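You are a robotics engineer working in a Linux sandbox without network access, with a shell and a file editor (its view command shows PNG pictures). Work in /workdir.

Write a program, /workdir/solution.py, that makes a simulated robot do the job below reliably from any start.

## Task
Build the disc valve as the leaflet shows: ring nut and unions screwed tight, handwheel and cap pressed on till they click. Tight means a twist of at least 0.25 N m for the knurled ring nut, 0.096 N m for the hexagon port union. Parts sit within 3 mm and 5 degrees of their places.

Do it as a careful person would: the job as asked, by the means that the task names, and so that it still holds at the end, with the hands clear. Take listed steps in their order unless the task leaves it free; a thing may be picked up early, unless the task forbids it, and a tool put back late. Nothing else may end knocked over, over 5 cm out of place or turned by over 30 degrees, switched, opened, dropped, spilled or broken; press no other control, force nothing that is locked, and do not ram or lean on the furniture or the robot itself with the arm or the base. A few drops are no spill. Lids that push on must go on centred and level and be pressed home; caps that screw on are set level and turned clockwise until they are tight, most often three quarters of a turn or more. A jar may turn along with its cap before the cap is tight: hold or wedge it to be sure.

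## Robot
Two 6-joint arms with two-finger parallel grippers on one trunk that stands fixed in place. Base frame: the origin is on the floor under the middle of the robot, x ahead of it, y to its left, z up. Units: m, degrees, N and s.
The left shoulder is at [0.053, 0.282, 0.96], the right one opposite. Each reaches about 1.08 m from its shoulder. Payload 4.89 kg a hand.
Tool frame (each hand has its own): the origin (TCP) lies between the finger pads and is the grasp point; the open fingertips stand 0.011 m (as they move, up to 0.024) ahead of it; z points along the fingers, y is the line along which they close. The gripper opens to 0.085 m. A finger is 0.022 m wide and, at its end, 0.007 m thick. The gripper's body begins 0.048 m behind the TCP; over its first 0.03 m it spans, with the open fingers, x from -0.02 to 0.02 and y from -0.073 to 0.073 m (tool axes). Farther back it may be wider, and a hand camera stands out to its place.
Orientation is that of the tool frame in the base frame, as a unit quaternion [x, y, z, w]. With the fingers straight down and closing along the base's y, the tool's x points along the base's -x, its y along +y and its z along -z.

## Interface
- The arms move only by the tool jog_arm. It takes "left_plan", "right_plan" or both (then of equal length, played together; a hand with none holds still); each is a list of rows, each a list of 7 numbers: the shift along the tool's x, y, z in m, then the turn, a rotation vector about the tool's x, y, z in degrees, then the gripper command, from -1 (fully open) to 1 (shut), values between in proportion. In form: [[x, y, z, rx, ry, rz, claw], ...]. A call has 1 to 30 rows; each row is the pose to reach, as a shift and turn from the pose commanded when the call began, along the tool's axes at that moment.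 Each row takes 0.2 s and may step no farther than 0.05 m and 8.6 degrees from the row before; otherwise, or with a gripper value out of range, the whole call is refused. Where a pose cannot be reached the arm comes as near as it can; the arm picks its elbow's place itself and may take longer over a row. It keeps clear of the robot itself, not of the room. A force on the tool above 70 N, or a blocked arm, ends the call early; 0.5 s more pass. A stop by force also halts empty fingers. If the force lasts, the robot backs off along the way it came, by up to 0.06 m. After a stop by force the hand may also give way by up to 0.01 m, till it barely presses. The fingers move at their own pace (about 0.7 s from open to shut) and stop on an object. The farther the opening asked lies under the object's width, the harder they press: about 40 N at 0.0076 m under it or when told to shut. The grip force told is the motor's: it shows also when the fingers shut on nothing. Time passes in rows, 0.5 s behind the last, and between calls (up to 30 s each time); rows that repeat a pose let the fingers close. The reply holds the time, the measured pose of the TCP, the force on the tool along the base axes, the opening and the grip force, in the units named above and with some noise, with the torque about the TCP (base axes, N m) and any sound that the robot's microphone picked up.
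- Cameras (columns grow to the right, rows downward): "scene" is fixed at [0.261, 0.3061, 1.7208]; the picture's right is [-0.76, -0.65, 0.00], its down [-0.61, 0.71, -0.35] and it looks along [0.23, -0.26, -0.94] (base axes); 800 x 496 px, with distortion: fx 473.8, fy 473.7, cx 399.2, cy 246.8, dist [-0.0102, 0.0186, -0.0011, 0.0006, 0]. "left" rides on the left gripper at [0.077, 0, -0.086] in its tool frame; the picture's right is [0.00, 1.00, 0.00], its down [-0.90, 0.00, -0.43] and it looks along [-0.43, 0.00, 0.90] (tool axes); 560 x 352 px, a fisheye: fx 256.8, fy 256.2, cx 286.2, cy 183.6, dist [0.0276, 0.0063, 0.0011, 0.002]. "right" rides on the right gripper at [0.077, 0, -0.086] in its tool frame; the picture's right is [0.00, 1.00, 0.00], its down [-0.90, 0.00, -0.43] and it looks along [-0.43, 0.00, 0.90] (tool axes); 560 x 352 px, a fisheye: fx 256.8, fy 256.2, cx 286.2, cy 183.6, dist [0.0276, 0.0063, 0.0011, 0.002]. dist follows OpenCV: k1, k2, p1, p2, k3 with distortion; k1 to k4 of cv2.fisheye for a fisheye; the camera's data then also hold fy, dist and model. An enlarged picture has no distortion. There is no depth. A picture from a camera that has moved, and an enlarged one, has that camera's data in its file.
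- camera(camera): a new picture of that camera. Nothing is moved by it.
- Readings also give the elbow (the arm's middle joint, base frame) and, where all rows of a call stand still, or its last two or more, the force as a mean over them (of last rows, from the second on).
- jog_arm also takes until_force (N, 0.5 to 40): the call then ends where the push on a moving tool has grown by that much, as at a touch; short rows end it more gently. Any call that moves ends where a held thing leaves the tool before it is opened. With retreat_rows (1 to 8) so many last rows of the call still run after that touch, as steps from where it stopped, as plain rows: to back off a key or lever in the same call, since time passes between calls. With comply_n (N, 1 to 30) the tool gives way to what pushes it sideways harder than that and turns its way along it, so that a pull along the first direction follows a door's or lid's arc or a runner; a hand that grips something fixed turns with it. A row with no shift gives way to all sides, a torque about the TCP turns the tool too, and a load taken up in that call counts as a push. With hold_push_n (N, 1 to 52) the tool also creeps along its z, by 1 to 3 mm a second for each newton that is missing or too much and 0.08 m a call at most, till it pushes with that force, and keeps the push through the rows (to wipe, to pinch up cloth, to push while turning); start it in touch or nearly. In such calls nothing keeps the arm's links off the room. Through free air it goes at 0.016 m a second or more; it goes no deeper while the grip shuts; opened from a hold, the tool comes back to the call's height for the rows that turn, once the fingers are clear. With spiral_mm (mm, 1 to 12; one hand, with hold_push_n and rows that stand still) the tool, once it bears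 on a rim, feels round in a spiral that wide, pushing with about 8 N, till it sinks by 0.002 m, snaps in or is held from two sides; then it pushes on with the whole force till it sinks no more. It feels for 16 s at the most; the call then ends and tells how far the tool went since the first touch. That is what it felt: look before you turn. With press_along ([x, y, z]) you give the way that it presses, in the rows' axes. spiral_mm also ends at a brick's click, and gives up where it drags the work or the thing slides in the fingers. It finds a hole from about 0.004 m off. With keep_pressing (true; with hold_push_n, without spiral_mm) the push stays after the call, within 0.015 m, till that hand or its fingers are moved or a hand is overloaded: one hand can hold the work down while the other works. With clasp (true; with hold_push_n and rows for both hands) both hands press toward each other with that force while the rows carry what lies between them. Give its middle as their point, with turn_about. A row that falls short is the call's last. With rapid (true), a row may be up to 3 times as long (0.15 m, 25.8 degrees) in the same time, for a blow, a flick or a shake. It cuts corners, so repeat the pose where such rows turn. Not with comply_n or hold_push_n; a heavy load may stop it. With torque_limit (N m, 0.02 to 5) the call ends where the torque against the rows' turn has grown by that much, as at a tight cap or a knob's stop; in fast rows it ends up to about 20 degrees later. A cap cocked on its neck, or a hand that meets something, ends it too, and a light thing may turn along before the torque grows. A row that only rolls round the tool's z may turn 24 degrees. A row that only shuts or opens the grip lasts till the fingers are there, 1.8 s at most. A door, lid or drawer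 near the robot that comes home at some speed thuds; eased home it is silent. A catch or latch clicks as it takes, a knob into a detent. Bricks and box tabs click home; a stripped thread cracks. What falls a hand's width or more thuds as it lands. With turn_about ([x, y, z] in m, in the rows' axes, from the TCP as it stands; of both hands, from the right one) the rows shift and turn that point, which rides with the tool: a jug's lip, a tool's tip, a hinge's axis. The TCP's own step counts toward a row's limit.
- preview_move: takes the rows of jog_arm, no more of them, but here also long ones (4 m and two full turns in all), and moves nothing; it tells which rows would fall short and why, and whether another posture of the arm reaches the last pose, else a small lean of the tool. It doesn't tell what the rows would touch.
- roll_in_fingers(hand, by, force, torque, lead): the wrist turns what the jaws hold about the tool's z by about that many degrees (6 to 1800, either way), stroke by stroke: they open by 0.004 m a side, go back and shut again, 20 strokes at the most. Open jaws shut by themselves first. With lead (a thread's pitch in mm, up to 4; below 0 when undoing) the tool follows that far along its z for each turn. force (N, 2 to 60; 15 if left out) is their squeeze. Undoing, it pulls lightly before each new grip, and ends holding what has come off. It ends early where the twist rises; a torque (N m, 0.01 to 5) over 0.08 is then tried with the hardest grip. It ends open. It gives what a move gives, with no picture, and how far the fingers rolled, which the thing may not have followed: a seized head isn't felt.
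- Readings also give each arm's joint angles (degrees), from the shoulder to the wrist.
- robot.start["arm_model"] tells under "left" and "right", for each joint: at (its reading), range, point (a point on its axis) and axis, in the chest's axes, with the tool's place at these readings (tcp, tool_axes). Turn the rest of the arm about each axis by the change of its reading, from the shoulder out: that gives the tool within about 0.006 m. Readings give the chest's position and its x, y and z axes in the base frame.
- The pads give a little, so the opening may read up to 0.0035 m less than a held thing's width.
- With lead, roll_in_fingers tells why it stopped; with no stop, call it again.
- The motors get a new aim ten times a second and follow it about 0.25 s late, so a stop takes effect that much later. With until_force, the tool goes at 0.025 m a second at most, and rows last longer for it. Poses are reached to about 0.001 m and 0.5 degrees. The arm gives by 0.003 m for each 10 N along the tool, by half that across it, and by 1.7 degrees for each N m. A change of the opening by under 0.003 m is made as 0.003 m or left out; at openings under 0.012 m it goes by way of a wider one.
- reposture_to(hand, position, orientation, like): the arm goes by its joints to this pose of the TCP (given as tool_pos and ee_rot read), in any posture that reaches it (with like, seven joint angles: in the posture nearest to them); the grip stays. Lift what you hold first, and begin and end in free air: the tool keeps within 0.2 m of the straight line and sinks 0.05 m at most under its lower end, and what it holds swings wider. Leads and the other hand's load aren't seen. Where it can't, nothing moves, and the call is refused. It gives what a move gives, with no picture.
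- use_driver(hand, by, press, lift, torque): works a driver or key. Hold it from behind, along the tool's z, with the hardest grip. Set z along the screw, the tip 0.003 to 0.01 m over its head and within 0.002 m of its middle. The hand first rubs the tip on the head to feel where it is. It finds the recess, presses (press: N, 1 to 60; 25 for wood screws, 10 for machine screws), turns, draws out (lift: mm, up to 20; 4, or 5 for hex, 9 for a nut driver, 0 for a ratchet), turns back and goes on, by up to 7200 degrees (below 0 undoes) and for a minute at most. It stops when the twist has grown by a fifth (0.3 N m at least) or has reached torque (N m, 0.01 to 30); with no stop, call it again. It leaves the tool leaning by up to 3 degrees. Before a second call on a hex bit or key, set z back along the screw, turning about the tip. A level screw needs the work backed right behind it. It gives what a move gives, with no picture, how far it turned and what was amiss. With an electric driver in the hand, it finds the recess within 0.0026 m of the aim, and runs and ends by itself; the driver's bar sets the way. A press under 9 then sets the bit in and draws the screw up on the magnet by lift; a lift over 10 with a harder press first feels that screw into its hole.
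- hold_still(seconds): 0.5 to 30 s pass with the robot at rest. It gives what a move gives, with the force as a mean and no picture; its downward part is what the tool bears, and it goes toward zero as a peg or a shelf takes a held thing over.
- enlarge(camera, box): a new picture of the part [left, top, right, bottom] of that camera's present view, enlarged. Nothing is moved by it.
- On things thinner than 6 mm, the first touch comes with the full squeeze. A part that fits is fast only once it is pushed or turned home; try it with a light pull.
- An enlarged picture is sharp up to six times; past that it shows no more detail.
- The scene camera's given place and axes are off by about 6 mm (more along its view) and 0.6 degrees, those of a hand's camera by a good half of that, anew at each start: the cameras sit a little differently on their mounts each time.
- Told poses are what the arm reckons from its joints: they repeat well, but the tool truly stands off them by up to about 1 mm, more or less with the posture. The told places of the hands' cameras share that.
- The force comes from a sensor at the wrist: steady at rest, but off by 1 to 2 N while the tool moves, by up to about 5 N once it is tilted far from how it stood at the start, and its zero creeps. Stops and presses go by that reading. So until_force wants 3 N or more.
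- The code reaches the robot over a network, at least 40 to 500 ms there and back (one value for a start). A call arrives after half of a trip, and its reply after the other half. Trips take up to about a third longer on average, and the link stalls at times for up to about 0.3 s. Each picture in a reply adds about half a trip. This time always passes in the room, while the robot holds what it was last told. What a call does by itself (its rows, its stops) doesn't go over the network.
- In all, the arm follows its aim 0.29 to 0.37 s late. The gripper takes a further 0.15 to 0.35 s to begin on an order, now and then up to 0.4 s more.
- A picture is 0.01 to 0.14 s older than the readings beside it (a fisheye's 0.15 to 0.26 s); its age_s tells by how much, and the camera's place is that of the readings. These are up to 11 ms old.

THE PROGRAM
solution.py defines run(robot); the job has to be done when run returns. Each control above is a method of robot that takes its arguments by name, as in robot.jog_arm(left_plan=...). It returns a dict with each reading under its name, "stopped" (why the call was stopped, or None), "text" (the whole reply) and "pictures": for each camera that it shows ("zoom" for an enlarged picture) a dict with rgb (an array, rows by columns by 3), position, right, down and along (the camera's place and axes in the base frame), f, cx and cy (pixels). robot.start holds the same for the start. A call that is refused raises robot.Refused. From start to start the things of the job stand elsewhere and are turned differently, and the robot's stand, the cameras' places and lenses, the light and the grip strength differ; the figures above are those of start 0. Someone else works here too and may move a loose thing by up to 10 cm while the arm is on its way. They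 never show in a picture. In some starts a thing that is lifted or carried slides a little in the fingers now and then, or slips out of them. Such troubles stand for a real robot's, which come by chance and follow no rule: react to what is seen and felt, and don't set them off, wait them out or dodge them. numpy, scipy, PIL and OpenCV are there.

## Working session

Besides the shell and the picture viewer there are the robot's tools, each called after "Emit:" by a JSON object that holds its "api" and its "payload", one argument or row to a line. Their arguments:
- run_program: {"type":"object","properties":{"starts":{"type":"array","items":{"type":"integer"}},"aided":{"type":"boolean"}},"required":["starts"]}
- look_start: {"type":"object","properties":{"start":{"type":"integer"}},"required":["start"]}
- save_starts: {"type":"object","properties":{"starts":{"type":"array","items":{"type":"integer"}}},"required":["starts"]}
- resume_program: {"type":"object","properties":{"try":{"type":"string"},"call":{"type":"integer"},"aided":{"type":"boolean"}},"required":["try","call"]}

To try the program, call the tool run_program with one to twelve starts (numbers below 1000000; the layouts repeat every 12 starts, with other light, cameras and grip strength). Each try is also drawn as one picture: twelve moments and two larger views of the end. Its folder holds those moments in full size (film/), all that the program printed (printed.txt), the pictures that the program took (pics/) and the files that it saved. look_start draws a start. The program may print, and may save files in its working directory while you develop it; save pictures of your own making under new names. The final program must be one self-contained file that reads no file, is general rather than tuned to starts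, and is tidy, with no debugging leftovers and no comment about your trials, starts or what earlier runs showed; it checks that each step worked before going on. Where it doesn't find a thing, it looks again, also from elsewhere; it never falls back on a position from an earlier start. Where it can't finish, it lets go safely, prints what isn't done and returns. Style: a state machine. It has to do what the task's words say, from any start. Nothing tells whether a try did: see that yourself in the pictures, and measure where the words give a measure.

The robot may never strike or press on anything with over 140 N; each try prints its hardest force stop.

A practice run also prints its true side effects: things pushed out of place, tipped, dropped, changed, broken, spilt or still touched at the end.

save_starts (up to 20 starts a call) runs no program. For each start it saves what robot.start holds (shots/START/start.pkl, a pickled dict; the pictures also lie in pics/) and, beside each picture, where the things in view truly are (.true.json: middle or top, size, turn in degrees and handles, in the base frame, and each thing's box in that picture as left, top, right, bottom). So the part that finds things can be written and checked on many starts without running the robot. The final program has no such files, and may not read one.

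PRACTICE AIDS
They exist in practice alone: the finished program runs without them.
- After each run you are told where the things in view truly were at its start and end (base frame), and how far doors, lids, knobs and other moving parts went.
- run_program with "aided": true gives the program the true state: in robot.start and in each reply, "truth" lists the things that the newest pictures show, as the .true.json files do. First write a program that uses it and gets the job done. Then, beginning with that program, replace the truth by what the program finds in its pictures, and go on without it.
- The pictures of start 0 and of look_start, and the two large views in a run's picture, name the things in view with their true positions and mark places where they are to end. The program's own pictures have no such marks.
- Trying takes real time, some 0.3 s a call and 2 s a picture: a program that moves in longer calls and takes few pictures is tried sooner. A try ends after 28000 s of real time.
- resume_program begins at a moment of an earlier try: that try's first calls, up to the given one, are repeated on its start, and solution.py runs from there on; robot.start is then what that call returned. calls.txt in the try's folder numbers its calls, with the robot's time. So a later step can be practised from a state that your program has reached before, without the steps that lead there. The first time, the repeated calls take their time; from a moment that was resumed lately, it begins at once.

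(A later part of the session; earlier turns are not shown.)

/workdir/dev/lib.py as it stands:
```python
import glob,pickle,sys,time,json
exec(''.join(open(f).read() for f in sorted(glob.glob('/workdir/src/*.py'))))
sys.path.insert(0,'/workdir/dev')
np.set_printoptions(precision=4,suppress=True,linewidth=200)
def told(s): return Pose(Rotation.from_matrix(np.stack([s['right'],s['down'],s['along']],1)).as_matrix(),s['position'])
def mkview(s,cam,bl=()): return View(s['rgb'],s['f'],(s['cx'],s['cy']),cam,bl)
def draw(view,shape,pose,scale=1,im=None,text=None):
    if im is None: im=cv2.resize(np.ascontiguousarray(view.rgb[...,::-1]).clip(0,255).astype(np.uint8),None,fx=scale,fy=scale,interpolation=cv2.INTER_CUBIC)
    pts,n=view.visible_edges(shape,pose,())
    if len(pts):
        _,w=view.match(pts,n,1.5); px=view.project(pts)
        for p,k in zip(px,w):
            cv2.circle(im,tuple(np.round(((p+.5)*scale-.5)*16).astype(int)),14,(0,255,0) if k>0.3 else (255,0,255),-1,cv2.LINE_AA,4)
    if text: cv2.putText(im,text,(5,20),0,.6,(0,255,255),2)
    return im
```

```bash
cd /workdir; cat src/c_shapes.py; cat dev/hook.py dev/mk.sh dev/a7.py dev/rp.py
```

```text
# ---------------------------------------------------------------- shapes
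# Every shape has a middle, a size (the radius of a ball round it), a signed distance to its
# surface, and the edges that a camera sees of it. Dimensions are given in mm.

def box_depth(points, half):
    """Signed distance to a box round the origin: below 0 inside."""
    q = np.abs(points) - half
    return np.linalg.norm(np.maximum(q, 0), axis=-1) + np.minimum(q.max(-1), 0)


def polyline(corners, spacing):
    """Points and tangents spread along a polyline."""
    corners = np.asarray(corners, float)
    legs = np.diff(corners, axis=0)
    ends = np.concatenate([[0], np.cumsum(np.linalg.norm(legs, axis=1))])
    count = max(2, round(ends[-1] / spacing))
    at = (np.arange(count) + 0.5) * ends[-1] / count
    leg = np.searchsorted(ends, at) - 1
    tangents = unit(legs[leg])
    return corners[leg] + tangents * (at - ends[leg])[:, None], tangents


def circle(radius, z, spacing, x=0.0, y=0.0):
    t = np.linspace(0, 2 * np.pi, max(12, round(2 * np.pi * radius / spacing)), endpoint=False)
    return (np.stack([x + radius * np.cos(t), y + radius * np.sin(t), z + 0 * t], 1),
            np.stack([-np.sin(t), np.cos(t), 0 * t], 1))


def rectangle(x, y, z, spacing, rounded=0.0):
    """The straight sides of a level rectangle with these half sizes."""
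    sides = [([rounded - x, s * y, z], [x - rounded, s * y, z]) for s in (-1, 1)]
    sides += [([s * x, rounded - y, z], [s * x, y - rounded, z]) for s in (-1, 1)]
    return join(polyline(side, spacing) for side in sides)


def join(curves):
    return tuple(np.concatenate(column) for column in zip(*curves))


class Turned:
    """A solid of revolution about z, from the (radius, height) corners of its section."""

    CELL, MARGIN = 0.2 * MM, 40 * MM
    period = 0.0

    def __init__(self, section, spacing=1.6, smooth=()):
        self.section = np.array(section, float) * MM
        self.spacing = spacing * MM
        self.radius, self.height = self.section.max(0)
        self.middle = np.array([0, 0, self.height / 2])
        self.size = math.hypot(self.radius, self.height / 2)
        rims = [circle(r, z, self.spacing) for r, z in self.section if r > 0]
        self.creases = join(circle(r, z, self.spacing) for k, (r, z) in enumerate(self.section)
                            if r > 0 and k not in smooth)
        pairs = list(zip(self.section, np.roll(self.section, -1, 0)))
        self.walls = [(a[0], polyline([a[1] * UP, b[1] * UP], self.spacing)[0])
                      for a, b in pairs if a[0] == b[0] > 0 and b[1] - a[1] > 3 * MM]
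        self.skin = join(rims)[0][::3]
        mask = np.zeros(self.cells(self.section.max(0) + self.MARGIN).astype(int)[::-1], np.uint8)
        cv2.fillPoly(mask, [np.round(self.cells(self.section) * 16).astype(np.int32)], 1, shift=4)
        self.field = (ndimage.distance_transform_edt(1 - mask) - ndimage.distance_transform_edt(mask)
                      + 0.5 + 0.5 * mask) * self.CELL

    def surface(self):
        """Points all over the solid, closely spaced."""
        closed = np.column_stack([np.vstack([self.section, self.section[:1]]), np.zeros(len(self.section) + 1)])
        rings = np.vstack([polyline(closed, 1.2 * MM)[0][:, :2], self.section])
        points = join(circle(r, z, 1.2 * MM) for r, z in rings)[0]
        return points[self.distance(points) < 0.4 * MM]

    def cells(self, radius_height):
        return (radius_height + [0, self.MARGIN]) / self.CELL

    def distance(self, points, inset=0.0):
        """Signed distance of points in the shape's frame; far away it is a lower bound."""
        column = (np.hypot(points[..., 0], points[..., 1]) + inset) / self.CELL + 0.5
        row = (points[..., 2] + self.MARGIN) / self.CELL + 0.5
        return self.field[np.clip(row, 0, self.field.shape[0] - 1).astype(int),
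                          np.minimum(column, self.field.shape[1] - 1).astype(int)]

    def edges(self, eye):
        """Points and tangents of the creases, and of the walls' outlines as seen from the eye."""
        curves = [self.creases]
        for radius, spine in self.walls:
            if radius < math.hypot(eye[0], eye[1]):
                spread = math.degrees(math.acos(radius / math.hypot(eye[0], eye[1])))
                for sign in (-1, 1):
                    foot = radius * level(heading(eye) + sign * spread)
                    curves.append((foot + spine, np.tile(UP, (len(spine), 1))))
        return join(curves)


class Union(Turned):
    """The port union: short thread below the hexagon, long thread above it, corners on x."""

    period, yaw_step = 60.0, 30.0
    FLAT, CORNER = 8.5 * MM, 9.8 * MM

    def __init__(self):
        super().__init__([(4, 0), (5.7, 0), (6.3, 0.6), (6.3, 5.3), (5.6, 5.8), (5.6, 7), (8.5, 7),
                          (9.8, 7.7), (9.8, 16.3), (8.5, 17), (6.3, 17), (6.3, 26.5), (5.7, 27),
                          (4, 27), (3.5, 26.5), (3.5, 0.5)], 1.0, smooth=(2, 3, 4, 6, 7, 8, 9, 10))
        self.walls = [wall for wall in self.walls if wall[0] < self.FLAT]
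        curves = [self.creases]
        across = np.linspace(-1, 1, 7)[:, None]
        for k in range(6):
            corner, out = self.CORNER * level(60 * k), level(60 * k + 30)
            curves.append(polyline([corner + 7.7 * MM * UP, corner + 16.3 * MM * UP], self.spacing))
            side = self.FLAT * out + across * np.cross(UP, out) * self.CORNER / 2
            curves += [polyline(side + (z + sag * across ** 2) * MM * UP, self.spacing)
                       for z, sag in ((7, 0.7), (17, -0.7))]
        self.creases = join(curves)
        self.skin = self.skin[self.distance(self.skin) < 0.5 * MM]

    def distance(self, points):
        flats = np.abs(points @ np.array([level(30), level(90), level(150)]).T).max(-1)
        return np.maximum(super().distance(points), flats - self.FLAT)


class Handwheel(Turned):
    """A drum with twelve lobes, a recess on top and a hole through it."""

    period, yaw_step = 30.0, 10.0

    def __init__(self):
        super().__init__([(5.6, 0), (21.4, 0), (22, 0.7), (22, 18.3), (21.4, 19), (10.95, 19),
                          (10.15, 18.2), (10.15, 13), (4.6, 13), (4.6, 1)], smooth=(1, 2, 3, 4))
        t = np.linspace(0, 2 * np.pi, 289)
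        rim = (self.radius - self.dent(t))[:, None] * np.stack([np.cos(t), np.sin(t), 0 * t], 1)
        self.creases = join([self.creases] + [polyline(rim + z * MM * UP, self.spacing) for z in (0.7, 18.3)])
        self.walls = []

    @staticmethod
    def dent(t):
        return 1.27 * MM * (1 - np.cos(12 * t))

    def distance(self, points):
        outer = np.hypot(points[..., 0], points[..., 1]) > 15 * MM
        return super().distance(points, outer * self.dent(np.arctan2(points[..., 1], points[..., 0])))


class Slab:
    """A box that stands on the plane z = 0, with rings and holes (x, y, radius) on its top."""

    period, yaw_step = 360.0, 4.0

    def __init__(self, length, width, height, rings=(), holes=()):
        self.half = np.array([length, width, height]) * MM / 2
        self.height, self.size = height * MM, norm(self.half)
        self.middle = self.half * UP
        self.holes = np.reshape(holes, (-1, 3)) * MM
        outline = [rectangle(*self.half[:2], z, 4 * MM, 5 * MM) for z in (0, self.height)]
        self.skin = join(outline)[0]
        self.creases = join(outline + [circle(r * MM, self.height, 4 * MM, x * MM, y * MM)
                                       for x, y, r in (*rings, *holes)])

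    def distance(self, points):
        depth = box_depth(points - self.middle, self.half)
        for x, y, radius in self.holes:
            depth = np.maximum(depth, radius - np.hypot(points[..., 0] - x, points[..., 1] - y))
        return depth

    def edges(self, eye):
        return self.creases


class Case(Slab):
    """The gauge case: a block with two pockets, and an open tray behind it."""

    TRAY, TRAY_HALF = np.array([0, 30, 30]) * MM, np.array([90, 90, 24]) * MM

    def __init__(self):
        super().__init__(192, 252, 26, holes=((-41.7, -93, 11), (22, -93, 25)))
        points, tangents = rectangle(*self.TRAY_HALF[:2], self.height, 4 * MM)
        self.creases = join([self.creases, (points + self.TRAY * [1, 1, 0], tangents)])

    def distance(self, points):
        return np.maximum(super().distance(points), -box_depth(points - self.TRAY, self.TRAY_HALF))


class Body(Slab):
    """The valve body: a block with a threaded collar round its bore and a port at each end."""

    period, PORT = 180.0, 54 * MM

    def __init__(self):
        super().__init__(132, 50, 24)
        self.collar = Turned([(0, 0), (22.9, 0), (22.9, 24), (22.9, 37.3), (22.1, 38), (19.45, 38),
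                              (18.25, 36.8), (18.25, 23.4), (18.25, 16), (0, 16)], 2.0, smooth=(1, 2))
        self.collar.walls = self.collar.walls[1:]
        sides = [(65.4, 24.4, 24), (66, 25, 23.4), (66, 25, 0.6)]
        curves = [rectangle(*np.array(side) * MM, 2.5 * MM, 5 * MM) for side in sides]
        curves += [circle(r * MM, z * MM, 1.6 * MM, x) for r, z in ((7.4, 24), (6.63, 23.2))
                   for x in (-self.PORT, self.PORT)]
        self.creases = join(curves)

    def distance(self, points):
        x, y, z = np.moveaxis(points, -1, 0)
        holes = np.minimum(np.hypot(x, y) - 20 * MM,
                           np.maximum(np.hypot(np.abs(x) - self.PORT, y) - 6.63 * MM, 14 * MM - z))
        block = np.maximum(super().distance(points) + 0.3 * MM, -holes)
        return np.minimum(block, self.collar.distance(points))

    def edges(self, eye):
        return join([self.creases, self.collar.edges(eye)])


class Leaflet:
    """The card that leans back from its foot on the x axis, and the room behind it."""

    period, yaw_step, middle, size, height = 360.0, 2.0, np.array([0.1, 0.0, 0.0]), 0.5, 0.265
    CARD = Pose(turn([1, 0, 0], 60))

    def __init__(self):
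        spacing = 8 * MM
        outline = polyline(np.array([[-210, 90, 0], [-210, 0, 0], [210, 0, 0], [210, 90, 0]]) * MM, 2 * spacing)
        panels = [polyline(np.array(line) * MM, 2 * spacing)
                  for line in ([[-200, 94.5, 0], [200, 94.5, 0]], [[51, 7, 0], [51, 94, 0]])]
        plan, tangents = join([rectangle(68.7 * MM, 25.8 * MM, 0, spacing), circle(27.5 * MM, 0, spacing),
                               circle(12.2 * MM, 0, spacing)])
        points, tangents = join([outline, *panels, (plan + [126.7 * MM, 45.3 * MM, 0], tangents)])
        self.creases = self.CARD @ points, self.CARD @ tangents
        self.skin = self.CARD @ (np.array([[x, y, 0] for x in (-210, 210) for y in (0, 306)]) * MM)

    def distance(self, points):
        x, y, z = np.moveaxis(points, -1, 0)
        return np.maximum.reduce([points @ self.CARD.z, np.abs(x) - 0.21, z - 0.265, y - 0.2])

    def edges(self, eye):
        return self.creases if angle(eye, self.CARD.z) < 75 else [column[:0] for column in self.creases]


class Balls:
    """The links of an arm that stands still."""

    def __init__(self, centres, radii):
        self.centres, self.radii = centres, radii
        self.middle = centres.mean(0)
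        self.size = (np.linalg.norm(centres - self.middle, axis=1) + radii).max()

    def distance(self, points):
        return (np.linalg.norm(points[..., None, :] - self.centres, axis=-1) - self.radii).min(-1)


def tip_reach(opening):
    """How far the fingertips stand ahead of the TCP at this opening."""
    return math.sqrt(0.0575 ** 2 - (opening / 2 - 0.0055) ** 2) - 0.033


class Gripper:
    """The hand at one opening, as boxes in the tool frame.

    skin holds points on their faces, and margins how much room each of these points wants.
    """

    middle, size = np.array([0.02, 0, -0.07]), 0.12

    def __init__(self, opening):
        g, t = opening / 2 / MM, tip_reach(opening) / MM
        swing = math.atan2(t + 33, g - 5.5) - math.atan2(44, 37) - 0.13
        crank = (30.6 + 32 * math.cos(swing), -83.5 + 32 * math.sin(swing))
        finger = [((g + 3.75, t), (g + 3.75, t - 40), 22, 7.5, 4, 0),
                  ((g + 11, t - 6.5), (g + 11, t - 45), 22, 7, 6, 0),
                  ((g + 1, t - 47), (g + 32, t - 51), 30, 14, 8, 1),
                  ((g + 7.5, t - 44.5), (13, -82), 40, 14, 10, 2),
                  ((g + 25.5, t - 47), (crank[0] + 2, crank[1] - 7), 27, 15, 9, 2),
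                  ((30.6, -83.5), crank, 27, 18, 12, 3)]
        self.boxes, self.skin, self.margins = [], np.zeros((0, 3)), np.zeros(0)
        for start, end, width, thickness, spacing, margin in finger:
            for mirror in (-1, 1):
                a, b = (np.array([0, mirror * y, z]) for y, z in (start, end))
                self.add(turn_onto(UP, a - b), (a + b) / 2, [width, thickness, norm(a - b)], spacing, margin)
        for centre, sizes, tilt in (((0, 0, -70), (34, 50, 44), 0), ((0, 0, -128), (76, 80, 80), 0),
                                    ((-45, 0, -102), (22, 34, 46), 0), ((81, 0, -99), (26, 30, 30), -25.5),
                                    ((54, 0, -114), (40, 20, 10), -25.5)):
            self.add(turn([0, 1, 0], tilt), np.array(centre), sizes, 12, 5)

    def add(self, R, centre, sizes, spacing, margin):
        frame, half = Pose(R, centre * MM), np.array(sizes) * MM / 2
        lines = [np.linspace(-1, 1, math.ceil(size / spacing) + 1) for size in sizes]
        grid = np.stack(np.meshgrid(*lines), -1).reshape(-1, 3)
        points = frame @ (grid[np.abs(grid).max(1) == 1] * half)
        self.boxes.append((frame.inv, half))
        self.skin = np.vstack([self.skin, points])
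        self.margins = np.append(self.margins, np.full(len(points), margin * MM))

    def distance(self, points):
        return np.min([box_depth(inverse @ points, half) for inverse, half in self.boxes], axis=0)


@functools.lru_cache(maxsize=None)
def gripper_of(half_millimetres):
    return Gripper(half_millimetres * MM / 2)


def gripper(opening):
    return gripper_of(round(2 * opening / MM))


# ================= DEV HOOKS =================
import pickle,time,os,resource,sys
np.set_printoptions(precision=1,suppress=True,linewidth=200)
_KINDS={k.name:k for k in FIXTURES+SMALL_THINGS}; _KINDS['wall']=Kind('wall',WALL); _SHAPES={id(k.shape):k.name for k in _KINDS.values()}
_G=dict(calls=0,clock=0,n=0,truth={},job=None,t0=time.time()); _LOG=open('log.txt','w',buffering=1)
_TN={'seat':'white valve seat','spindle':'slotted valve spindle','bearing':'bronze thrust bearing','bonnet':'brass valve bonnet','ring nut':'knurled ring nut','handwheel':'red valve handwheel','cap':'white handwheel cap','port union':'hexagon port union','valve body':'blue valve body'}
def _log(*a): print('%6.1f'%_G['clock'],*a,file=_LOG)
class _Spy:
    def __init__(s,r): s.r=r; s.start=r.start; s.Refused=r.Refused
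    def __getattr__(s,n):
        f=getattr(s.r,n)
        def g(**k):
            r=f(**k); _G['calls']+=1; _G['clock']=r.get('clock',_G['clock'])
            for t in r.get('truth',[]): _G['truth'].setdefault(t['name'],{})[_G['calls']]=[u for u in r['truth'] if u['name']==t['name']]
            ex=[l for l in r.get('text','').split('\n') if l.startswith('heard')]
            if r.get('stopped') or ex: _log('   !',n,(r.get('stopped') or '')[:110],*ex)
            return r
        return g
class _P(pickle.Pickler):
    def persistent_id(s,o):
        if isinstance(o,Kind): return ('k',o.name)
        if id(o) in _SHAPES: return ('s',_SHAPES[id(o)])
        if isinstance(o,_Spy): return ('r',)
        if isinstance(o,type) and o.__name__ in _CL: return ('c',o.__name__)
_CL=('Pose','Job','Hand','Linkage','Bench','Thing','Planner','Grasp','Balls','Gripper','Slab')
def _enc(o,memo):
    if isinstance(o,Kind): return ('@k',o.name)
    if id(o) in _SHAPES: return ('@s',_SHAPES[id(o)])
    if isinstance(o,_Spy): return ('@r',)
    if type(o).__name__ in _CL:
        if id(o) not in memo: memo[id(o)]=None; memo[id(o)]=(type(o).__name__,{k:_enc(v,memo) for k,v in vars(o).items() if k!='lens'})
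        return ('@o',id(o))
    if type(o) in (list,tuple): return type(o)(_enc(v,memo) for v in o)
    return o
def _dec(o,memo,made,spy):
    if type(o) is tuple and o and isinstance(o[0],str) and o[0][:1]=='@':
        if o[0]=='@k': return _KINDS[o[1]]
        if o[0]=='@s': return _KINDS[o[1]].shape
        if o[0]=='@r': return spy
        if o[1] not in made:
            c,d=memo[o[1]]; x=made[o[1]]=object.__new__(globals()[c]); vars(x).update({k:_dec(v,memo,made,spy) for k,v in d.items()})
        return made[o[1]]
    if type(o) in (list,tuple): return type(o)(_dec(v,memo,made,spy) for v in o)
    return o
def _err(kind,mid):
    T=_G['truth'].get(_TN.get(kind.name),{}).get(_G['calls'])
    if not T: return ''
    t=min(T,key=lambda t:norm(mid-t['centre'])); return ' true d%s tilt %s'%((mid-t['centre'])*1000,t['tilt'])
def _draw(views,shape,pose,others,tag):
    ims=[]
    for v in views:
        im=np.ascontiguousarray(v.rgb[...,::-1]).clip(0,255).astype(np.uint8); pts,n=v.visible_edges(shape,pose,others)
        if len(pts):
            _,w=v.match(pts,n,1.5)
            for p,k in zip(v.project(pts),w): cv2.circle(im,tuple(np.round(p*16).astype(int)),12,(0,255,0) if k>0.3 else (255,0,255),-1,cv2.LINE_AA,4)
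        ims.append(im)
    im=np.hstack(ims); cv2.putText(im,tag,(5,22),0,.6,(0,255,255),2); _G['n']+=1; cv2.imwrite('f%03d.jpg'%_G['n'],im,[1,80]); return 'f%03d'%_G['n']
_last=[None]; _bf=best_fit; _rf=refine
def best_fit(shape,guesses,views,blurs,slack,others=()):
    r=_bf(shape,guesses,views,blurs,slack,others); _last[0]=(views,shape,r[0],others,r[1])
    if sys._getframe(1).f_code.co_name=='calibrate': _log('    calibrate %.2f'%r[1],(r[0].p-guesses[0].p)*1000,_draw(views,shape,r[0],others,'%.2f'%r[1]))
    return r
def refine(shape,pose,views,blurs,slack,others=()):
    r=_rf(shape,pose,views,blurs,slack,others); _last[0]=(views,shape,r[0],others,r[1])
    if sys._getframe(1).f_code.co_name in('pick',):
        _log('   ',sys._getframe(1).f_code.co_name,'%.2f'%r[1],(r[0].p-pose.p)*1000,_draw(views,shape,r[0],others,'%.2f'%r[1]))
    return r
def _wrap(c,n,after):
    f=getattr(c,n)
    def g(s,*a,**k):
        pre=getattr(getattr(s,'hand',None),'held',None),getattr(getattr(s,'body',None),'pose',None)
        r=f(s,*a,**k); after(s,r,pre,*a); return r
    g.__name__=n; setattr(c,n,g)
def _pic(tag): v,sh,p,o,sc=_last[0]; return '%.2f '%sc+_draw(v,sh,p,o,tag+' %.2f'%sc)
_wrap(Bench,'follow_body',lambda s,r,pre,*a:_log('    body',r,_pic('body'),(_last[0][2].p-pre[1].p)*1000,'%.1f'%heading(_last[0][2].R[:,0]),_err(BODY,s.body.pose.p+.019*UP)))
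def _fp(s,r,pre,part,*a):
    P=s.body.pose.inv@_last[0][2]; _log('    part',r,_pic(part.kind.name),P.p*1000,'tilt %.1f spin %.0f'%(angle(P.z,UP),heading(P.R[:,0])),_err(part.kind,_last[0][2]@part.shape.middle))
_wrap(Bench,'follow_part',_fp)
_wrap(Bench,'close_fit',lambda s,r,pre,t,views,*a:_log('    close %.2f'%r[1],_draw(views,t.shape,r[0],s.solids(t),'close %.2f'%r[1]),'moved',(r[0]@t.shape.middle-t.middle)*1000,'tilt %.0f foot %.1f'%(angle(r[0].z,UP),((r[0]@t.shape.skin)[:,2].min()-s.top)*1000),_err(t.kind,r[0]@t.shape.middle)))
def _ih(s,r,pre):
    h=s.hand; m=h.load.middle; v,sh,_,o,_=_last[0]; _last[0]=(v,sh,h.held,o,_rf(sh,h.held,v,[.25],[.01]*6)[1]); _log('    held',r,_pic('held'),(h.held@m-pre[0]@m)*1000,'%.1f deg w %.1f'%(angle(h.held.z,pre[0].z),h.opening*1000),_err(s.kind,h.pose@h.held@m))
_wrap(Job,'look_in_hand',_ih)
def _ts(s,r,pre,views,c,reach,kinds,*a):
    if kinds is SUPPORTS or kinds is FIXTURES and len(views)>1: return
    _G['v']=views
    _log('    stock',', '.join('%s %s'%(t.kind.name[-6:],'%.0f'%(t.score*100) if t.pose else 'LOST') for t in s.loose))
    im=np.ascontiguousarray(views[0].rgb[...,::-1]).clip(0,255).astype(np.uint8)
    for t in s.loose:
        if t.pose:
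            for p in views[0].project(views[0].visible_edges(t.shape,t.pose,())[0]): cv2.circle(im,tuple(np.round(p*16).astype(int)),10,(0,255,0),-1,cv2.LINE_AA,4)
    _G['n']+=1; cv2.imwrite('f%03d.jpg'%_G['n'],im,[1,80]); _log('    f%03d'%_G['n'])
_wrap(Bench,'take_stock',_ts)
_wrap(Bench,'suspect',lambda s,r,pre,t,views,*a:_log('    suspect',t.pose and ('%.2f'%t.score,t.middle*1000,round(angle(t.pose.z,UP)),_err(t.kind,t.middle),_draw(views[:1],t.shape,t.pose,(),'suspect'))))
def _pl(s,r,pre,t,site): g=r[0]; _log('    plan w%.0f+%.0f lean %.0f'%(g.width*1e3,(g.opening-g.width)*1e3,angle(g.tool.z,-UP)),'fit' if r[1] is None else 'rest tilt %.0f'%angle(r[1].z,UP))
_wrap(Planner,'plan',_pl)
_wrap(Hand,'feel_towards',lambda s,r,pre,goal,f:_log('    feel',r,(s.pose.p-goal.p)*1000,'F',s.force))
_pl0=Hand.play
def _play(s,poses,**o):
    y=s.yaw; r=_pl0(s,poses,**o); who=sys._getframe(1).f_code.co_name
    if 'hold_push_n' in o or who=='twist_to': _log('    %s'%who,r,'yaw %.1f>%.1f z %.1f F'%(y,s.yaw,(s.pose.p[2]-.74)*1000),s.force,'T %.3f w %.1f'%(s.twist,s.opening*1000))
    elif not r and 'until_force' not in o: _log('    short',who,sys._getframe(2).f_code.co_name,np.array(poses[-1].gap(s.pose))*[1000,1])
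    return r
Hand.play=_play
_sm=solve_mount
def solve_mount(*a):
    r=_sm(*a); _log('    mount',r[0].p*1000,r[1].p*1000,'rms %.2f'%r[2]); return r
def _state(n):
    f=getattr(Job,n)
    def g(s):
        if n not in('choose',):
            _log('==',n,s.todo[0][0].name if s.todo else '','call',_G['calls'],'real %.0f'%(time.time()-_G['t0']),'rss %d'%(resource.getrusage(0).ru_maxrss/1024))
            if s.calibrated:
                memo={}; root=_enc(s,memo); os.makedirs('st',exist_ok=True); pickle.dump((n,root,memo,_G['n']),open('st_%04d.pkl'%_G['calls'],'wb'))
        try: return f(s)
        except Trouble as e: _log('TROUBLE',e); raise
    g.__name__=n; setattr(Job,n,g)
for _n in 'find_body make_room calibrate survey choose inspect pick set_down place check screw line_up tighten press recover finish give_up'.split(): _state(_n)
def run(robot):
    spy=_Spy(robot)
    if robot.start.get('clock',1)>0 and RESUME:
        n,root,memo,_G['n']=pickle.load(open('/workdir/runs/%s/st_%04d.pkl'%RESUME,'rb')); _G['calls']=RESUME[1]
        job=_dec(root,memo,{},spy); D=spy.r.camera(camera=job.hand.side)['pictures'][job.hand.side]; _G['calls']+=1
        for h in job.hands: h.lens=D
        if not hasattr(job,'helper'):
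            job.helper=[h for h in job.hands if h is not job.hand][0]; job.way_back=None; n={'tighten':'line_up'}.get(n,n); job.visits.clear()
        for h in job.hands: h.note(robot.start) if h.side+'_tool_pos' in robot.start else h.rest()
        job.visits[n]=max(job.visits[n]-1,0); job.run(getattr(job,n))
    else: job=Job(spy); job.run(job.find_body)
    print('clock',_G['clock'],'calls',_G['calls'],'real %.0f'%(time.time()-_G['t0']),'rss %d'%(resource.getrusage(0).ru_maxrss/1024))
RESUME=None
#!/bin/sh
# mk.sh            -> dev build with hooks ; mk.sh final ; mk.sh RUN CALL -> resume build
cd /workdir
if [ "$1" = final ]; then cat src/*.py > solution.py; else cat src/*.py dev/hook.py > solution.py; fi
if [ -n "$2" ]; then echo "RESUME=('$1',$2)" >> solution.py; fi
python3 -m py_compile solution.py && wc -l solution.py
exec(open('/workdir/dev/rp.py').read())
ims=[]
for a in sys.argv[1].split(','):
    run,call=a.split(':'); job=replay(run,int(call)); b=job.bench; cf=b.close_fit
    def f(t,views,reach):
        t0=time.time(); r=cf(t,views,reach); m=b.body.pose.inv@(r[0]@t.shape.middle)
        print(a,'%.2f tilt %.0f'%(r[1],angle(r[0].z,UP)),m*1000,'%.0fs'%(time.time()-t0),flush=True); ims.append(np.hstack([draw(v,t.shape,r[0]) for v in views])); raise Trouble
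    b.close_fit=f
    try: job.inspect()
    except Trouble: pass
cv2.imwrite('/tmp/m%s.jpg'%sys.argv[1][-2:],np.vstack(ims))
exec(open('/workdir/dev/data.py').read())
def replay(run,call):
    """job at that state, with snap/go replaced by the saved pictures"""
    C=[l.split() for l in open(f'/workdir/runs/{run}/calls.txt')]; enl=[int(c[0]) for c in C if c[-1]=='enlarge']; P=pics(run); assert len(P)==len(enl)
    queue=[p for e,p in zip(enl,P) if e>call]; job=state(run,call); h=job.hand
    def sync():
        h.pose=camera_of(queue[0])@h.told_mount.inv
    def snap(point,radius): sync(); return getpic(queue.pop(0))
    h.snap=snap; job.go=lambda goal: sync(); h.grip=lambda o: setattr(h,'opening',o)
    return job
def stock(b): return ', '.join('%s %s'%(KN[t.kind],'%.0f'%(t.score*100) if t.pose else 'LOST') for t in b.loose)
def calls_of(run,name): return [int(c) for c in re.findall(r'== %s .*?call (\d+)'%name,open(f'/workdir/runs/{run}/log.txt').read())]
Thing.seen_at=None; Bench.black=None
Planner.caution=0.; Bench.walls=[]; Planner.tried=[]
```

```bash
cd /workdir; grep -v "screw\|twist_to\|bear_down\|  body True\|part True\|    f0\|stock" runs/028_start48/log.txt | cut -c1-170 | sed -n '60,260p'
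```

```text
 269.3     place True yaw -235.9>-172.0 z 58.9 F [0.2 0.6 3.4] T 0.050 w 54.0
 272.4 == check ring nut call 122 real 563 rss 366
 293.2     feel False [-0.1  0.4 -0.3] F [ 0.5 -0.2  0.5]
 316.7     feel False [ 0.2  0.  -0. ] F [-0.1 -0.4  0.8]
 337.6     feel False [ 0.5  0.5 -0.2] F [-0.1 -0.4  0.6]
 349.3    ! jog_arm stopped in row 30 (left hand): the torque grew by the amount asked; the commanded pose is now the measured one
 355.9 == line_up ring nut call 155 real 772 rss 367
 382.1    ! jog_arm stopped in row 5 (right hand): the force on the tool changed by as much as was asked; the commanded pose now l
 382.1     feel True [-0.5  0.3  3.8] F [-1.4  0.4  1.7]
 389.6 == tighten ring nut call 164 real 836 rss 367
 398.0     feel False [-0.3  0.1 -0.5] F [-0.5  0.2  0.6]
 420.7     short glide <genexpr> [7.8 0.6]
 433.8 == check ring nut call 186 real 996 rss 368
 437.7 == inspect port union call 189 real 1006 rss 368
 444.8     close 0.48 f046 moved [-1.5  1.6 -0.6] tilt 90 foot -0.6  true d[ 0.1  0.2 -0.1] tilt 90
 444.8     plan w27+14 lean 0 rest tilt 90
 444.8 == pick port union call 193 real 1020 rss 369
 453.7     pick 0.57 [ 0.3 -0.3 -0. ] f047
 457.9     feel False [-0.   0.1  0.1] F [ 0.4 -0.1  0.6]
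 459.6 == set_down port union call 198 real 1036 rss 369
 465.2     held True 0.60 f048 [-1.3  0.1  1.2] 0.8 deg w 26.8  true d[ 0.2  1.2 -2.1] tilt 89
 470.6     feel False [0.4 0.  0.2] F [0.4 0.1 0.8]
 474.4 == inspect port union call 204 real 1066 rss 369
 479.4     close 0.39 f049 moved [-0.4  2.2  1.2] tilt 80 foot 15.6  true d[-1.7  1.6  0.8] tilt 90
 479.4     plan w20+14 lean 25 rest tilt 0
 479.4 == pick port union call 208 real 1078 rss 369
 489.1     pick 0.36 [-0.5 -0.  -0.1] f050
 493.4     feel False [ 0.2 -0.1 -0.4] F [-1.5 -1.5  0.7]
 495.4 == set_down port union call 213 real 1096 rss 369
 499.2    ! jog_arm stopped in row 15 (left hand): the held thing left the tool; the commanded pose is now the measured one
 499.2     short go set_down [0.6 0.6]
 499.2 TROUBLE the port union has left the fingers
 499.2 == recover port union call 214 real 1101 rss 369
 504.5 == survey port union call 217 real 1107 rss 369
 515.1 == inspect port union call 227 real 2780 rss 465
 554.2     close 0.56 f052 moved [0.5 0.6 0.3] tilt 0 foot 15.6  true d[-0.6  0.5 -0.1] tilt 0
 554.2     plan w13+14 lean 0 fit
 554.2 == pick port union call 231 real 2816 rss 467
 558.8     pick 0.61 [-0.1  0.2  0. ] f053
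 563.1     feel False [ 0.3 -0.2 -0.2] F [0.  0.3 0.5]
 564.8 == place port union call 236 real 2828 rss 467
 569.4    ! jog_arm stopped in row 19 (left hand): the held thing left the tool; the commanded pose is now the measured one
 569.4     short go place [9.9 0.5]
 569.4 TROUBLE the port union has left the fingers
 569.4 == recover port union call 237 real 2836 rss 468
 574.5 == survey port union call 240 real 2842 rss 468
 587.7 == check port union call 250 real 2875 rss 468
 595.6     part False 0.09 f056 [-54.1   0.   23.1] tilt 0.1 spin 1  true d[14.2 -7.9 -0.6] tilt 0
 595.6     part False 0.10 f057 [-54.    0.3  22.9] tilt 1.3 spin -0  true d[14.1 -7.9 -0.8] tilt 0
 595.6 == inspect port union call 254 real 3217 rss 468
 604.4     close 0.63 f058 moved [-14.6   8.    1.7] tilt 0 foot 24.1  true d[-0.3  0.1  0.3] tilt 0
 604.4 == inspect port union call 258 real 3238 rss 468
 615.1     close 0.66 f059 moved [ 0.   0.1 -0.3] tilt 0 foot 23.8  true d[-0.3  0.2  0.1] tilt 0
 615.1     plan w13+14 lean 0 fit
 615.1 == pick port union call 262 real 3255 rss 468
 620.7     pick 0.67 [-0.2 -0.3  0.1] f060
 625.8     feel False [ 0.3  0.1 -0.4] F [ 0.1 -0.3  0.7]
 627.7 == place port union call 267 real 3277 rss 468
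 630.3    ! jog_arm stopped in row 5 (left hand): the held thing left the tool; the commanded pose is now the measured one
 630.3     short go place [ 14.5 154.5]
 630.3 TROUBLE the port union has left the fingers
 630.3 == recover port union call 268 real 3285 rss 468
 636.4 == survey port union call 271 real 3294 rss 468
 648.8 == inspect port union call 281 real 3348 rss 469
 681.1     close 0.52 f062 moved [ 3.8 -1.5  5.2] tilt 90 foot -0.4  true d[ 0.  -0.1  0.3] tilt 90
 681.1     plan w20+14 lean 50 rest tilt 0
 681.1 == pick port union call 286 real 3392 rss 469
 692.0     pick 0.54 [ 0.2  0.1 -0. ] f063
 696.9     feel False [ 0.2  0.  -0.4] F [1.  5.  1.9]
 698.8 == set_down port union call 291 real 3418 rss 469
 704.8     held True 0.63 f064 [-0.7  0.3  0.1] 0.9 deg w 19.6  true d[-0.  -0.2 -0.2] tilt 0
 710.4    ! jog_arm stopped in row 5 (left hand): the force on the tool changed by as much as was asked; the commanded pose now li
 710.4     feel True [0.  0.1 1.9] F [-1.8 -2.2  2.2]
 714.8 == inspect port union call 297 real 3449 rss 469
 722.5     close 0.63 f065 moved [-0.3  0.6  0. ] tilt 0 foot 15.9  true d[-0.4  0.1  0.2] tilt 0
 722.5     plan w13+14 lean 0 fit
 722.5 == pick port union call 301 real 3465 rss 469
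 728.5     pick 0.68 [ 0.2 -0.1  0.1] f066
 733.7     feel False [-0.5  0.2  0.2] F [ 0.  -0.2  0.6]
 735.6 == place port union call 306 real 3484 rss 469
 743.1     held True 0.50 f067 [-0.2 -0.  -0.2] 0.4 deg w 12.4  true d[-0.2  0.3 -0.3] tilt 1
 748.1     short glide place [10.8  0.4]
 748.1 TROUBLE the hand was stopped on its way
 748.1 == recover port union call 310 real 3527 rss 469
 752.3     short glide <genexpr> [15.9  0.4]
 754.0 == survey port union call 313 real 3549 rss 469
 769.5 == place port union call 323 real 3608 rss 477
 796.2     held True 0.48 f070 [-0.2  0.1 -1.9] 1.4 deg w 12.4  true d[-1.   0.5 -0.4] tilt 2
 802.4     short glide place [12.2  0.7]
 802.4 TROUBLE the hand was stopped on its way
 802.4 == recover port union call 328 real 3679 rss 477
 806.5     short glide <genexpr> [14.2  0.6]
 808.9 == survey port union call 331 real 3703 rss 477
 824.5 == place port union call 341 real 3772 rss 477
 850.0     held True 0.56 f073 [ 0.1  0.  -0.5] 1.4 deg w 12.4  true d[-0.7 -0.3 -0.7] tilt 1
 855.7     short glide place [12.8  0.4]
 855.7 TROUBLE the hand was stopped on its way
 855.7 == recover port union call 346 real 3847 rss 477
 859.8     short glide <genexpr> [16.4  0.4]
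 861.5 == survey port union call 349 real 3868 rss 477
 875.3 == set_down port union call 359 real 3927 rss 488
 894.8    ! jog_arm stopped in row 4 (left hand): the held thing left the tool; the commanded pose is now the measured one heard: thud
 894.8     short go set_down [213.8   0.4]
 894.8 TROUBLE the port union has left the fingers
 894.8 == recover port union call 361 real 3950 rss 488
 900.9 == survey port union call 364 real 3956 rss 488
 920.9 == inspect port union call 375 real 4003 rss 489
 947.6     close 0.60 f077 moved [-0.2 -0.4  0.4] tilt 0 foot 16.0  true d[-0.9 -0.2  0.3] tilt 0
 947.6     plan w13+14 lean 0 fit
 947.6 == pick port union call 379 real 4030 rss 489
 953.3     pick 0.64 [-0.1  0.  -0. ] f078
 958.5     feel False [0.1 0.  0.5] F [ 1.  -0.3  0.4]
 960.7 == place port union call 384 real 4045 rss 489
 972.8     held True 0.51 f079 [-0.1  0.2 -0.3] 2.3 deg w 12.4  true d[-0.4 -0.5 -0.4] tilt 2
 978.7     short glide place [10.4  0.5]
 978.7 TROUBLE the hand was stopped on its way
 978.7 == recover port union call 389 real 4082 rss 489
 982.9     short glide <genexpr> [14.7  0.7]
 984.6 == survey port union call 392 real 4098 rss 489
1000.0 == place port union call 402 real 4145 rss 489
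1016.8     held True 0.50 f082 [-0.8  0.1 -1.5] 1.5 deg w 12.4  true d[-0.7  0.2 -1.3] tilt 2
1023.5     short glide place [11.5  0.7]
1023.5 TROUBLE the hand was stopped on its way
1023.5 == recover port union call 407 real 4216 rss 489
1027.5     short glide <genexpr> [13.4  0.4]
1029.3 == survey port union call 410 real 4236 rss 489
1045.3 == place port union call 420 real 4301 rss 489
1062.0     held True 0.44 f085 [-0.2  0.  -0.5] 3.5 deg w 12.4  true d[-0.7  0.2 -1. ] tilt 4
1069.4     short glide place [11.8  0.4]
1069.4 TROUBLE the hand was stopped on its way
1069.4 == recover port union call 425 real 4357 rss 489
1073.4     short glide <genexpr> [14.5  0.3]
1075.2 == survey port union call 428 real 4372 rss 489
1089.0 == set_down port union call 438 real 4418 rss 489
1110.6     held True 0.55 f088 [ 0.2 -0.1  0.3] 1.7 deg w 12.4  true d[-0.8 -0.6 -0.2] tilt 1
1116.1    ! jog_arm stopped in row 5 (left hand): the force on the tool changed by as much as was asked; the commanded pose now li
1116.1     feel True [ 0.4 -0.2  2.5] F [ 0.9 -0.4  1.2]
1120.4 == inspect port union call 445 real 4452 rss 489
1126.3     close 0.57 f089 moved [-0.2  0.1  0.2] tilt 0 foot 16.7  true d[-0.4 -0.3  1. ] tilt 0
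1126.3     plan w13+14 lean 0 fit
1126.3 == pick port union call 449 real 4461 rss 489
1132.1     pick 0.65 [ 0.1 -0.  -0.1] f090
1137.0     feel False [0.2 0.4 0.4] F [0.7 0.  1.2]
1139.1 == place port union call 454 real 4472 rss 489
1143.1     held True 0.56 f091 [-0.3  0.   0.3] 1.5 deg w 12.4  true d[-0.2 -0.2  0.1] tilt 1
1148.6     short glide place [9.  0.8]
1148.6 TROUBLE the hand was stopped on its way
1148.6 == recover port union call 458 real 4495 rss 489
1152.7     short glide <genexpr> [12.9  0.4]
1154.5 == survey port union call 461 real 4507 rss 489
1170.4 == place port union call 471 real 4548 rss 489
1187.6     held True 0.46 f094 [-0.9  0.1 -2.4] 0.9 deg w 12.4  true d[-0.3 -0.  -0.7] tilt 1
1194.9     short glide place [11.2  0.5]
1194.9 TROUBLE the hand was stopped on its way
1194.9 == recover port union call 476 real 4591 rss 489
1199.0     short glide <genexpr> [10.9  0.2]
1200.7 == survey port union call 479 real 4606 rss 489
1216.6 == give_up port union call 489 real 4652 rss 489
1238.6    ! jog_arm stopped in row 11 (left hand): the force on the tool changed by as much as was asked; the commanded pose now l
1238.6     feel True [-0.1 -0.2  3.8] F [-0.6  0.   1.7]
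```

```bash
cd /workdir; grep -h "feel True" runs/02[678]_start*/log.txt | wc -l; grep -B3 -A2 "feel True" runs/028_start54/log.txt | cut -c1-200 | head -150
```

```text
191
 209.9     held True 0.64 f034 [ 0.1 -0.3 -0.5] 0.3 deg w 54.1  true d[0.7 0.7 0.6] tilt 0
 209.9     body True 0.63 f035 [ 0.3  0.1 -0.2] 46.7  true d[0.9 0.1 0.1] tilt 0
 217.0    ! jog_arm stopped in row 18 (left hand): the force on the tool changed by as much as was asked; the commanded pose now l
 217.0     feel True [-0.6  0.2  2.1] F [-0.3 -0.2  0.1]
 227.6     place True yaw -233.9>-170.1 z 59.6 F [ 0.9 -0.8  2.7] T 0.030 w 54.1
 230.0 == check ring nut call 121 real 538 rss 365
--
 298.1     part True 0.63 f043 [-0.1 -0.1 33.1] tilt 0.4 spin 4  true d[0.3 0.1 0.3] tilt 0
 298.1 == line_up ring nut call 154 real 734 rss 365
 321.8    ! jog_arm stopped in row 5 (right hand): the force on the tool changed by as much as was asked; the commanded pose now l
 321.8     feel True [ 0.1 -0.1  3.3] F [ 0.4  2.  -0.4]
 323.9     bear_down True yaw 44.5>44.4 z 48.2 F [-0.9  0.5  9.5] T 0.010 w 0.0
 326.1     bear_down True yaw 44.4>44.6 z 48.1 F [-1.6 -0.3 19.4] T 0.020 w 0.0
--
 389.6 == set_down port union call 197 real 977 rss 365
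 399.9     held True 0.62 f048 [-0.9  0.1  2.8] 0.6 deg w 26.9  true d[-0.5  1.5 -1.3] tilt 90
 403.7    ! jog_arm stopped in row 3 (left hand): the force on the tool changed by as much as was asked; the commanded pose now li
 403.7     feel True [ 1.2  0.  10.8] F [ 0.4 -0.2  1. ]
 406.9 == inspect port union call 204 real 1009 rss 365
 411.3     close 0.48 f049 moved [ -2.   -5.6 -10.4] tilt 90 foot -0.7  true d[ 0.1 -0.   0.4] tilt 90
--
 411.3 == pick port union call 208 real 1020 rss 365
 421.6     pick 0.59 [ 0.4 -0.5  0.3] f050
 424.6    ! jog_arm stopped in row 10 (left hand): the force on the tool changed by as much as was asked; the commanded pose now l
 424.6     feel True [ 0.3  0.2 14.7] F [ 0.3 -0.1  1.9]
 424.6 TROUBLE the fingers met something above the port union
 424.6 == recover port union call 212 real 1032 rss 365
--
 450.0 == pick port union call 229 real 1077 rss 492
 460.1     pick 0.43 [ 0.  -0.  -0.1] f053
 463.1    ! jog_arm stopped in row 10 (left hand): the force on the tool changed by as much as was asked; the commanded pose now l
 463.1     feel True [ 0.  -0.1 14.7] F [0.6 0.2 2.3]
 463.1 TROUBLE the fingers met something above the port union
 463.1 == recover port union call 232 real 1090 rss 492
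--
 504.2 == set_down port union call 254 real 1158 rss 492
 506.3     held True 0.61 f057 [-0.6  0.5  0.2] 0.4 deg w 26.9  true d[ 0.8  1.3 -0.8] tilt 91
 509.3    ! jog_arm stopped in row 3 (left hand): the force on the tool changed by as much as was asked; the commanded pose now li
 509.3     feel True [-0.2 -0.3 11.6] F [ 0.1 -0.1  0.1]
 512.4 == inspect port union call 260 real 1218 rss 492
 546.8     close 0.48 f058 moved [-10.5  21.5 -10.5] tilt 90 foot -0.8  true d[0.8 0.4 0.2] tilt 90
--
 573.1 == set_down port union call 273 real 2887 rss 492
 578.5     held True 0.54 f061 [-0.4  0.1  1.2] 4.2 deg w 19.6  true d[ 1.2  0.2 -0.1] tilt 5
 583.1    ! jog_arm stopped in row 5 (left hand): the force on the tool changed by as much as was asked; the commanded pose now li
 583.1     feel True [-0.1 -0.   1.9] F [ 0.7 -1.4  1. ]
 586.1 == inspect port union call 279 real 2915 rss 492
 591.9     close 0.60 f062 moved [-0.6  0.2  0.1] tilt 0 foot -0.0  true d[-0.1  0.4  0.6] tilt 0
--
 609.4     held True 0.59 f064 [-0.4 -0.3  0.6] 0.4 deg w 12.4  true d[ 0.   0.8 -0.1] tilt 1
 609.4     body True 0.69 f065 [ 0.4  0.4 -0. ] 43.3  true d[1.  0.6 0.1] tilt 0
 615.5    ! jog_arm stopped in row 3 (left hand): the force on the tool changed by as much as was asked; the commanded pose now li
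 615.5     feel True [-0.2  0.1  1.7] F [0.2 0.1 1. ]
 624.9     place True yaw -240.0>-176.1 z 65.2 F [-0.2  0.   0.7] T 0.003 w 12.4
 627.9 == check port union call 298 real 3355 rss 492
--
 910.5 == set_down port union call 399 real 4025 rss 492
 916.6     held True 0.69 f083 [-0.1 -0.  -0.2] 0.1 deg w 19.6  true d[-0.4 -0.3  0.2] tilt 0
 921.8    ! jog_arm stopped in row 5 (left hand): the force on the tool changed by as much as was asked; the commanded pose now li
 921.8     feel True [ 0.4 -0.1  1.9] F [0.5 1.  2. ]
 925.9 == inspect port union call 405 real 4047 rss 492
 938.0     close 0.52 f084 moved [ 0.   0.1 -0.1] tilt 0 foot -0.2  true d[-0.1  0.1  0.5] tilt 0
--
1061.5 == set_down port union call 461 real 4304 rss 492
1067.8     held True 0.63 f092 [-0.4 -0.2  0.1] 0.8 deg w 19.6  true d[ 0.4 -0.1  0. ] tilt 0
1072.5    ! jog_arm stopped in row 5 (left hand): the force on the tool changed by as much as was asked; the commanded pose now li
1072.5     feel True [0.3 0.1 2.3] F [ 0.1 -1.4  1.2]
1075.9 == inspect port union call 467 real 4336 rss 492
1083.7     close 0.58 f093 moved [-0.3  0.6 -0.3] tilt 0 foot -0.0  true d[0.3 0.2 0.6] tilt 0
--
1309.4     part True 0.85 f114 [ 0.1  0.1 73. ] tilt 0.1 spin -15  true d[ 0.8  0.8 -0.3] tilt 0
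1309.4 == press handwheel call 573 real 4817 rss 492
1319.9    ! jog_arm stopped in row 5 (left hand): the force on the tool changed by as much as was asked; the commanded pose now li
1319.9     feel True [-0.3 -0.1  4.1] F [-0.3  0.1  1.3]
1322.3     bear_down True yaw -227.6>-227.6 z 116.5 F [-2.7  1.7 14.7] T 0.010 w 8.7
1325.4    ! jog_arm  heard: snap
--
1385.8     part True 0.83 f122 [-0.  -0.1 86.9] tilt 0.3 spin 1  true d[0.7 0.3 0.6] tilt 0
1385.8 == press cap call 604 real 5016 rss 492
1395.5    ! jog_arm stopped in row 5 (left hand): the force on the tool changed by as much as was asked; the commanded pose now li heard: snap
1395.5     feel True [-0.1  0.5  3.7] F [-0.7  0.2  1.7]
1397.9     bear_down True yaw -227.5>-227.5 z 126.3 F [-1.7  0.9  7.7] T 0.010 w 6.9
1400.4     bear_down True yaw -227.5>-227.5 z 126.2 F [-3.3  1.8 16.9] T 0.020 w 6.9
```

```bash
cd /workdir; cat dev/data.py; sed -n '/== inspect port union call 189/,/== inspect port union call 279/p' runs/028_start54/log.txt | cut -c1-220; ls runs/028_start54 | grep -v "^f[0-9]\|^st_"; sed -n '196,235p' runs/028_start54/calls.txt
```

```text
exec(open('/workdir/dev/lib.py').read())
def load(i,run='021'):
    D=pickle.load(open(f'/workdir/runs/{run}_start{i}/data.pkl','rb')); D['M']=Pose(*D['mount']); D['B']=Pose(*D['body']); return D
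def mosaic(D,S,target,reach=.3,px=.0006,M=None):
    tool=Pose(*S[0]['tool']); tool=Pose(camera_R(S[0])@D['told'][0].T,tool.p)
    v=overhead(S,tool@(M or D['M']),target,reach,px); v.blockers.append((gripper(S[0]['opening']),tool)); return v
def camera_R(s): return told(s).R
KD=dict(leaflet=LEAFLET,body=BODY,case=CASE,big=LARGE_BOARD,small=SMALL_BOARD,wheel=HANDWHEEL,bonnet=BONNET,ring=RING_GAUGE,nut=NUT,seat=SEAT,spindle=SPINDLE,bearing=BEARING,plug=PLUG_GAUGE,union=UNION,cap=CAP)
SH={n:k.shape for n,k in KD.items()}; KN={k:n for n,k in KD.items()}
NAME=dict(seat='white valve seat',spindle='slotted valve spindle',bearing='bronze thrust bearing',bonnet='brass valve bonnet',nut='knurled ring nut',wheel='red valve handwheel',cap='white handwheel cap',union='hexagon port union',body='blue valve body',leaflet='disc valve leaflet',case='wooden gauge case',big='black kit board',small='black kit board',ring='steel ring gauge',plug='steel plug gauge')
def truths(D,n):
    T=D['T'][NAME[n]]
    if n in('big','small'): T=[t for t in T if (t['size'][0]>.18)==(n=='big')]
    return T
def miss(D,n,P):
    best=None
    for t in truths(D,n):
        c=np.array(t['centre']); m=P@SH[n].middle
        if n=='leaflet': m=P@[0,.0965,.1325]
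        if n=='body': m=P@[0,0,.019]
        e=(norm(m-c)*1000,angle(P.z,UP)-t['tilt'])
        if best is None or e[0]<best[0]: best=e
    return best
def pics(run):
    import os
    out=[]
    for f in sorted(glob.glob(f'/workdir/runs/{run}/pics/*_zoom.json')):
        d=json.load(open(f)); d['file']=f[:-5]+'.png'; out.append(d)
    return out
def getpic(d): return dict(d,rgb=cv2.imread(d['file'])[...,::-1])
def state(run,call):
    src=open('/workdir/dev/hook.py').read(); g=dict(globals()); g['_KINDS']={k.name:k for k in FIXTURES+SMALL_THINGS+(Kind('wall',WALL),)}
    exec(src[src.index('def _dec('):src.index('def _err(')],g)
    n,root,memo,_=pickle.load(open(f'/workdir/runs/{run}/st_{call:04d}.pkl','rb')); return g['_dec'](root,memo,{},None)
calls.txt
film
film.png
log.txt
pics
printed.txt
solution.py
st
196 388.3 s jog_arm
197 389.6 s jog_arm
198 396.6 s jog_arm
199 399.9 s jog_arm
200 400.0 s enlarge
201 402.4 s jog_arm
202 403.7 s jog_arm
203 405.2 s jog_arm
204 406.9 s jog_arm
205 409.1 s jog_arm
206 409.3 s enlarge
207 411.3 s jog_arm
208 411.5 s enlarge
209 416.8 s jog_arm
210 421.6 s jog_arm
211 421.7 s enlarge
212 424.6 s jog_arm
213 425.8 s hold_still
214 427.5 s jog_arm
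215 434.3 s jog_arm
216 437.0 s jog_arm
217 437.2 s enlarge
218 437.4 s enlarge
219 437.6 s enlarge
220 437.8 s enlarge
221 441.9 s jog_arm
222 442.1 s enlarge
223 442.3 s enlarge
224 442.5 s enlarge
225 442.7 s enlarge
226 447.8 s jog_arm
227 447.9 s enlarge
228 450.0 s jog_arm
229 450.1 s enlarge
230 460.1 s jog_arm
231 460.2 s enlarge
232 463.1 s jog_arm
233 464.4 s hold_still
234 466.2 s jog_arm
235 472.9 s jog_arm
```

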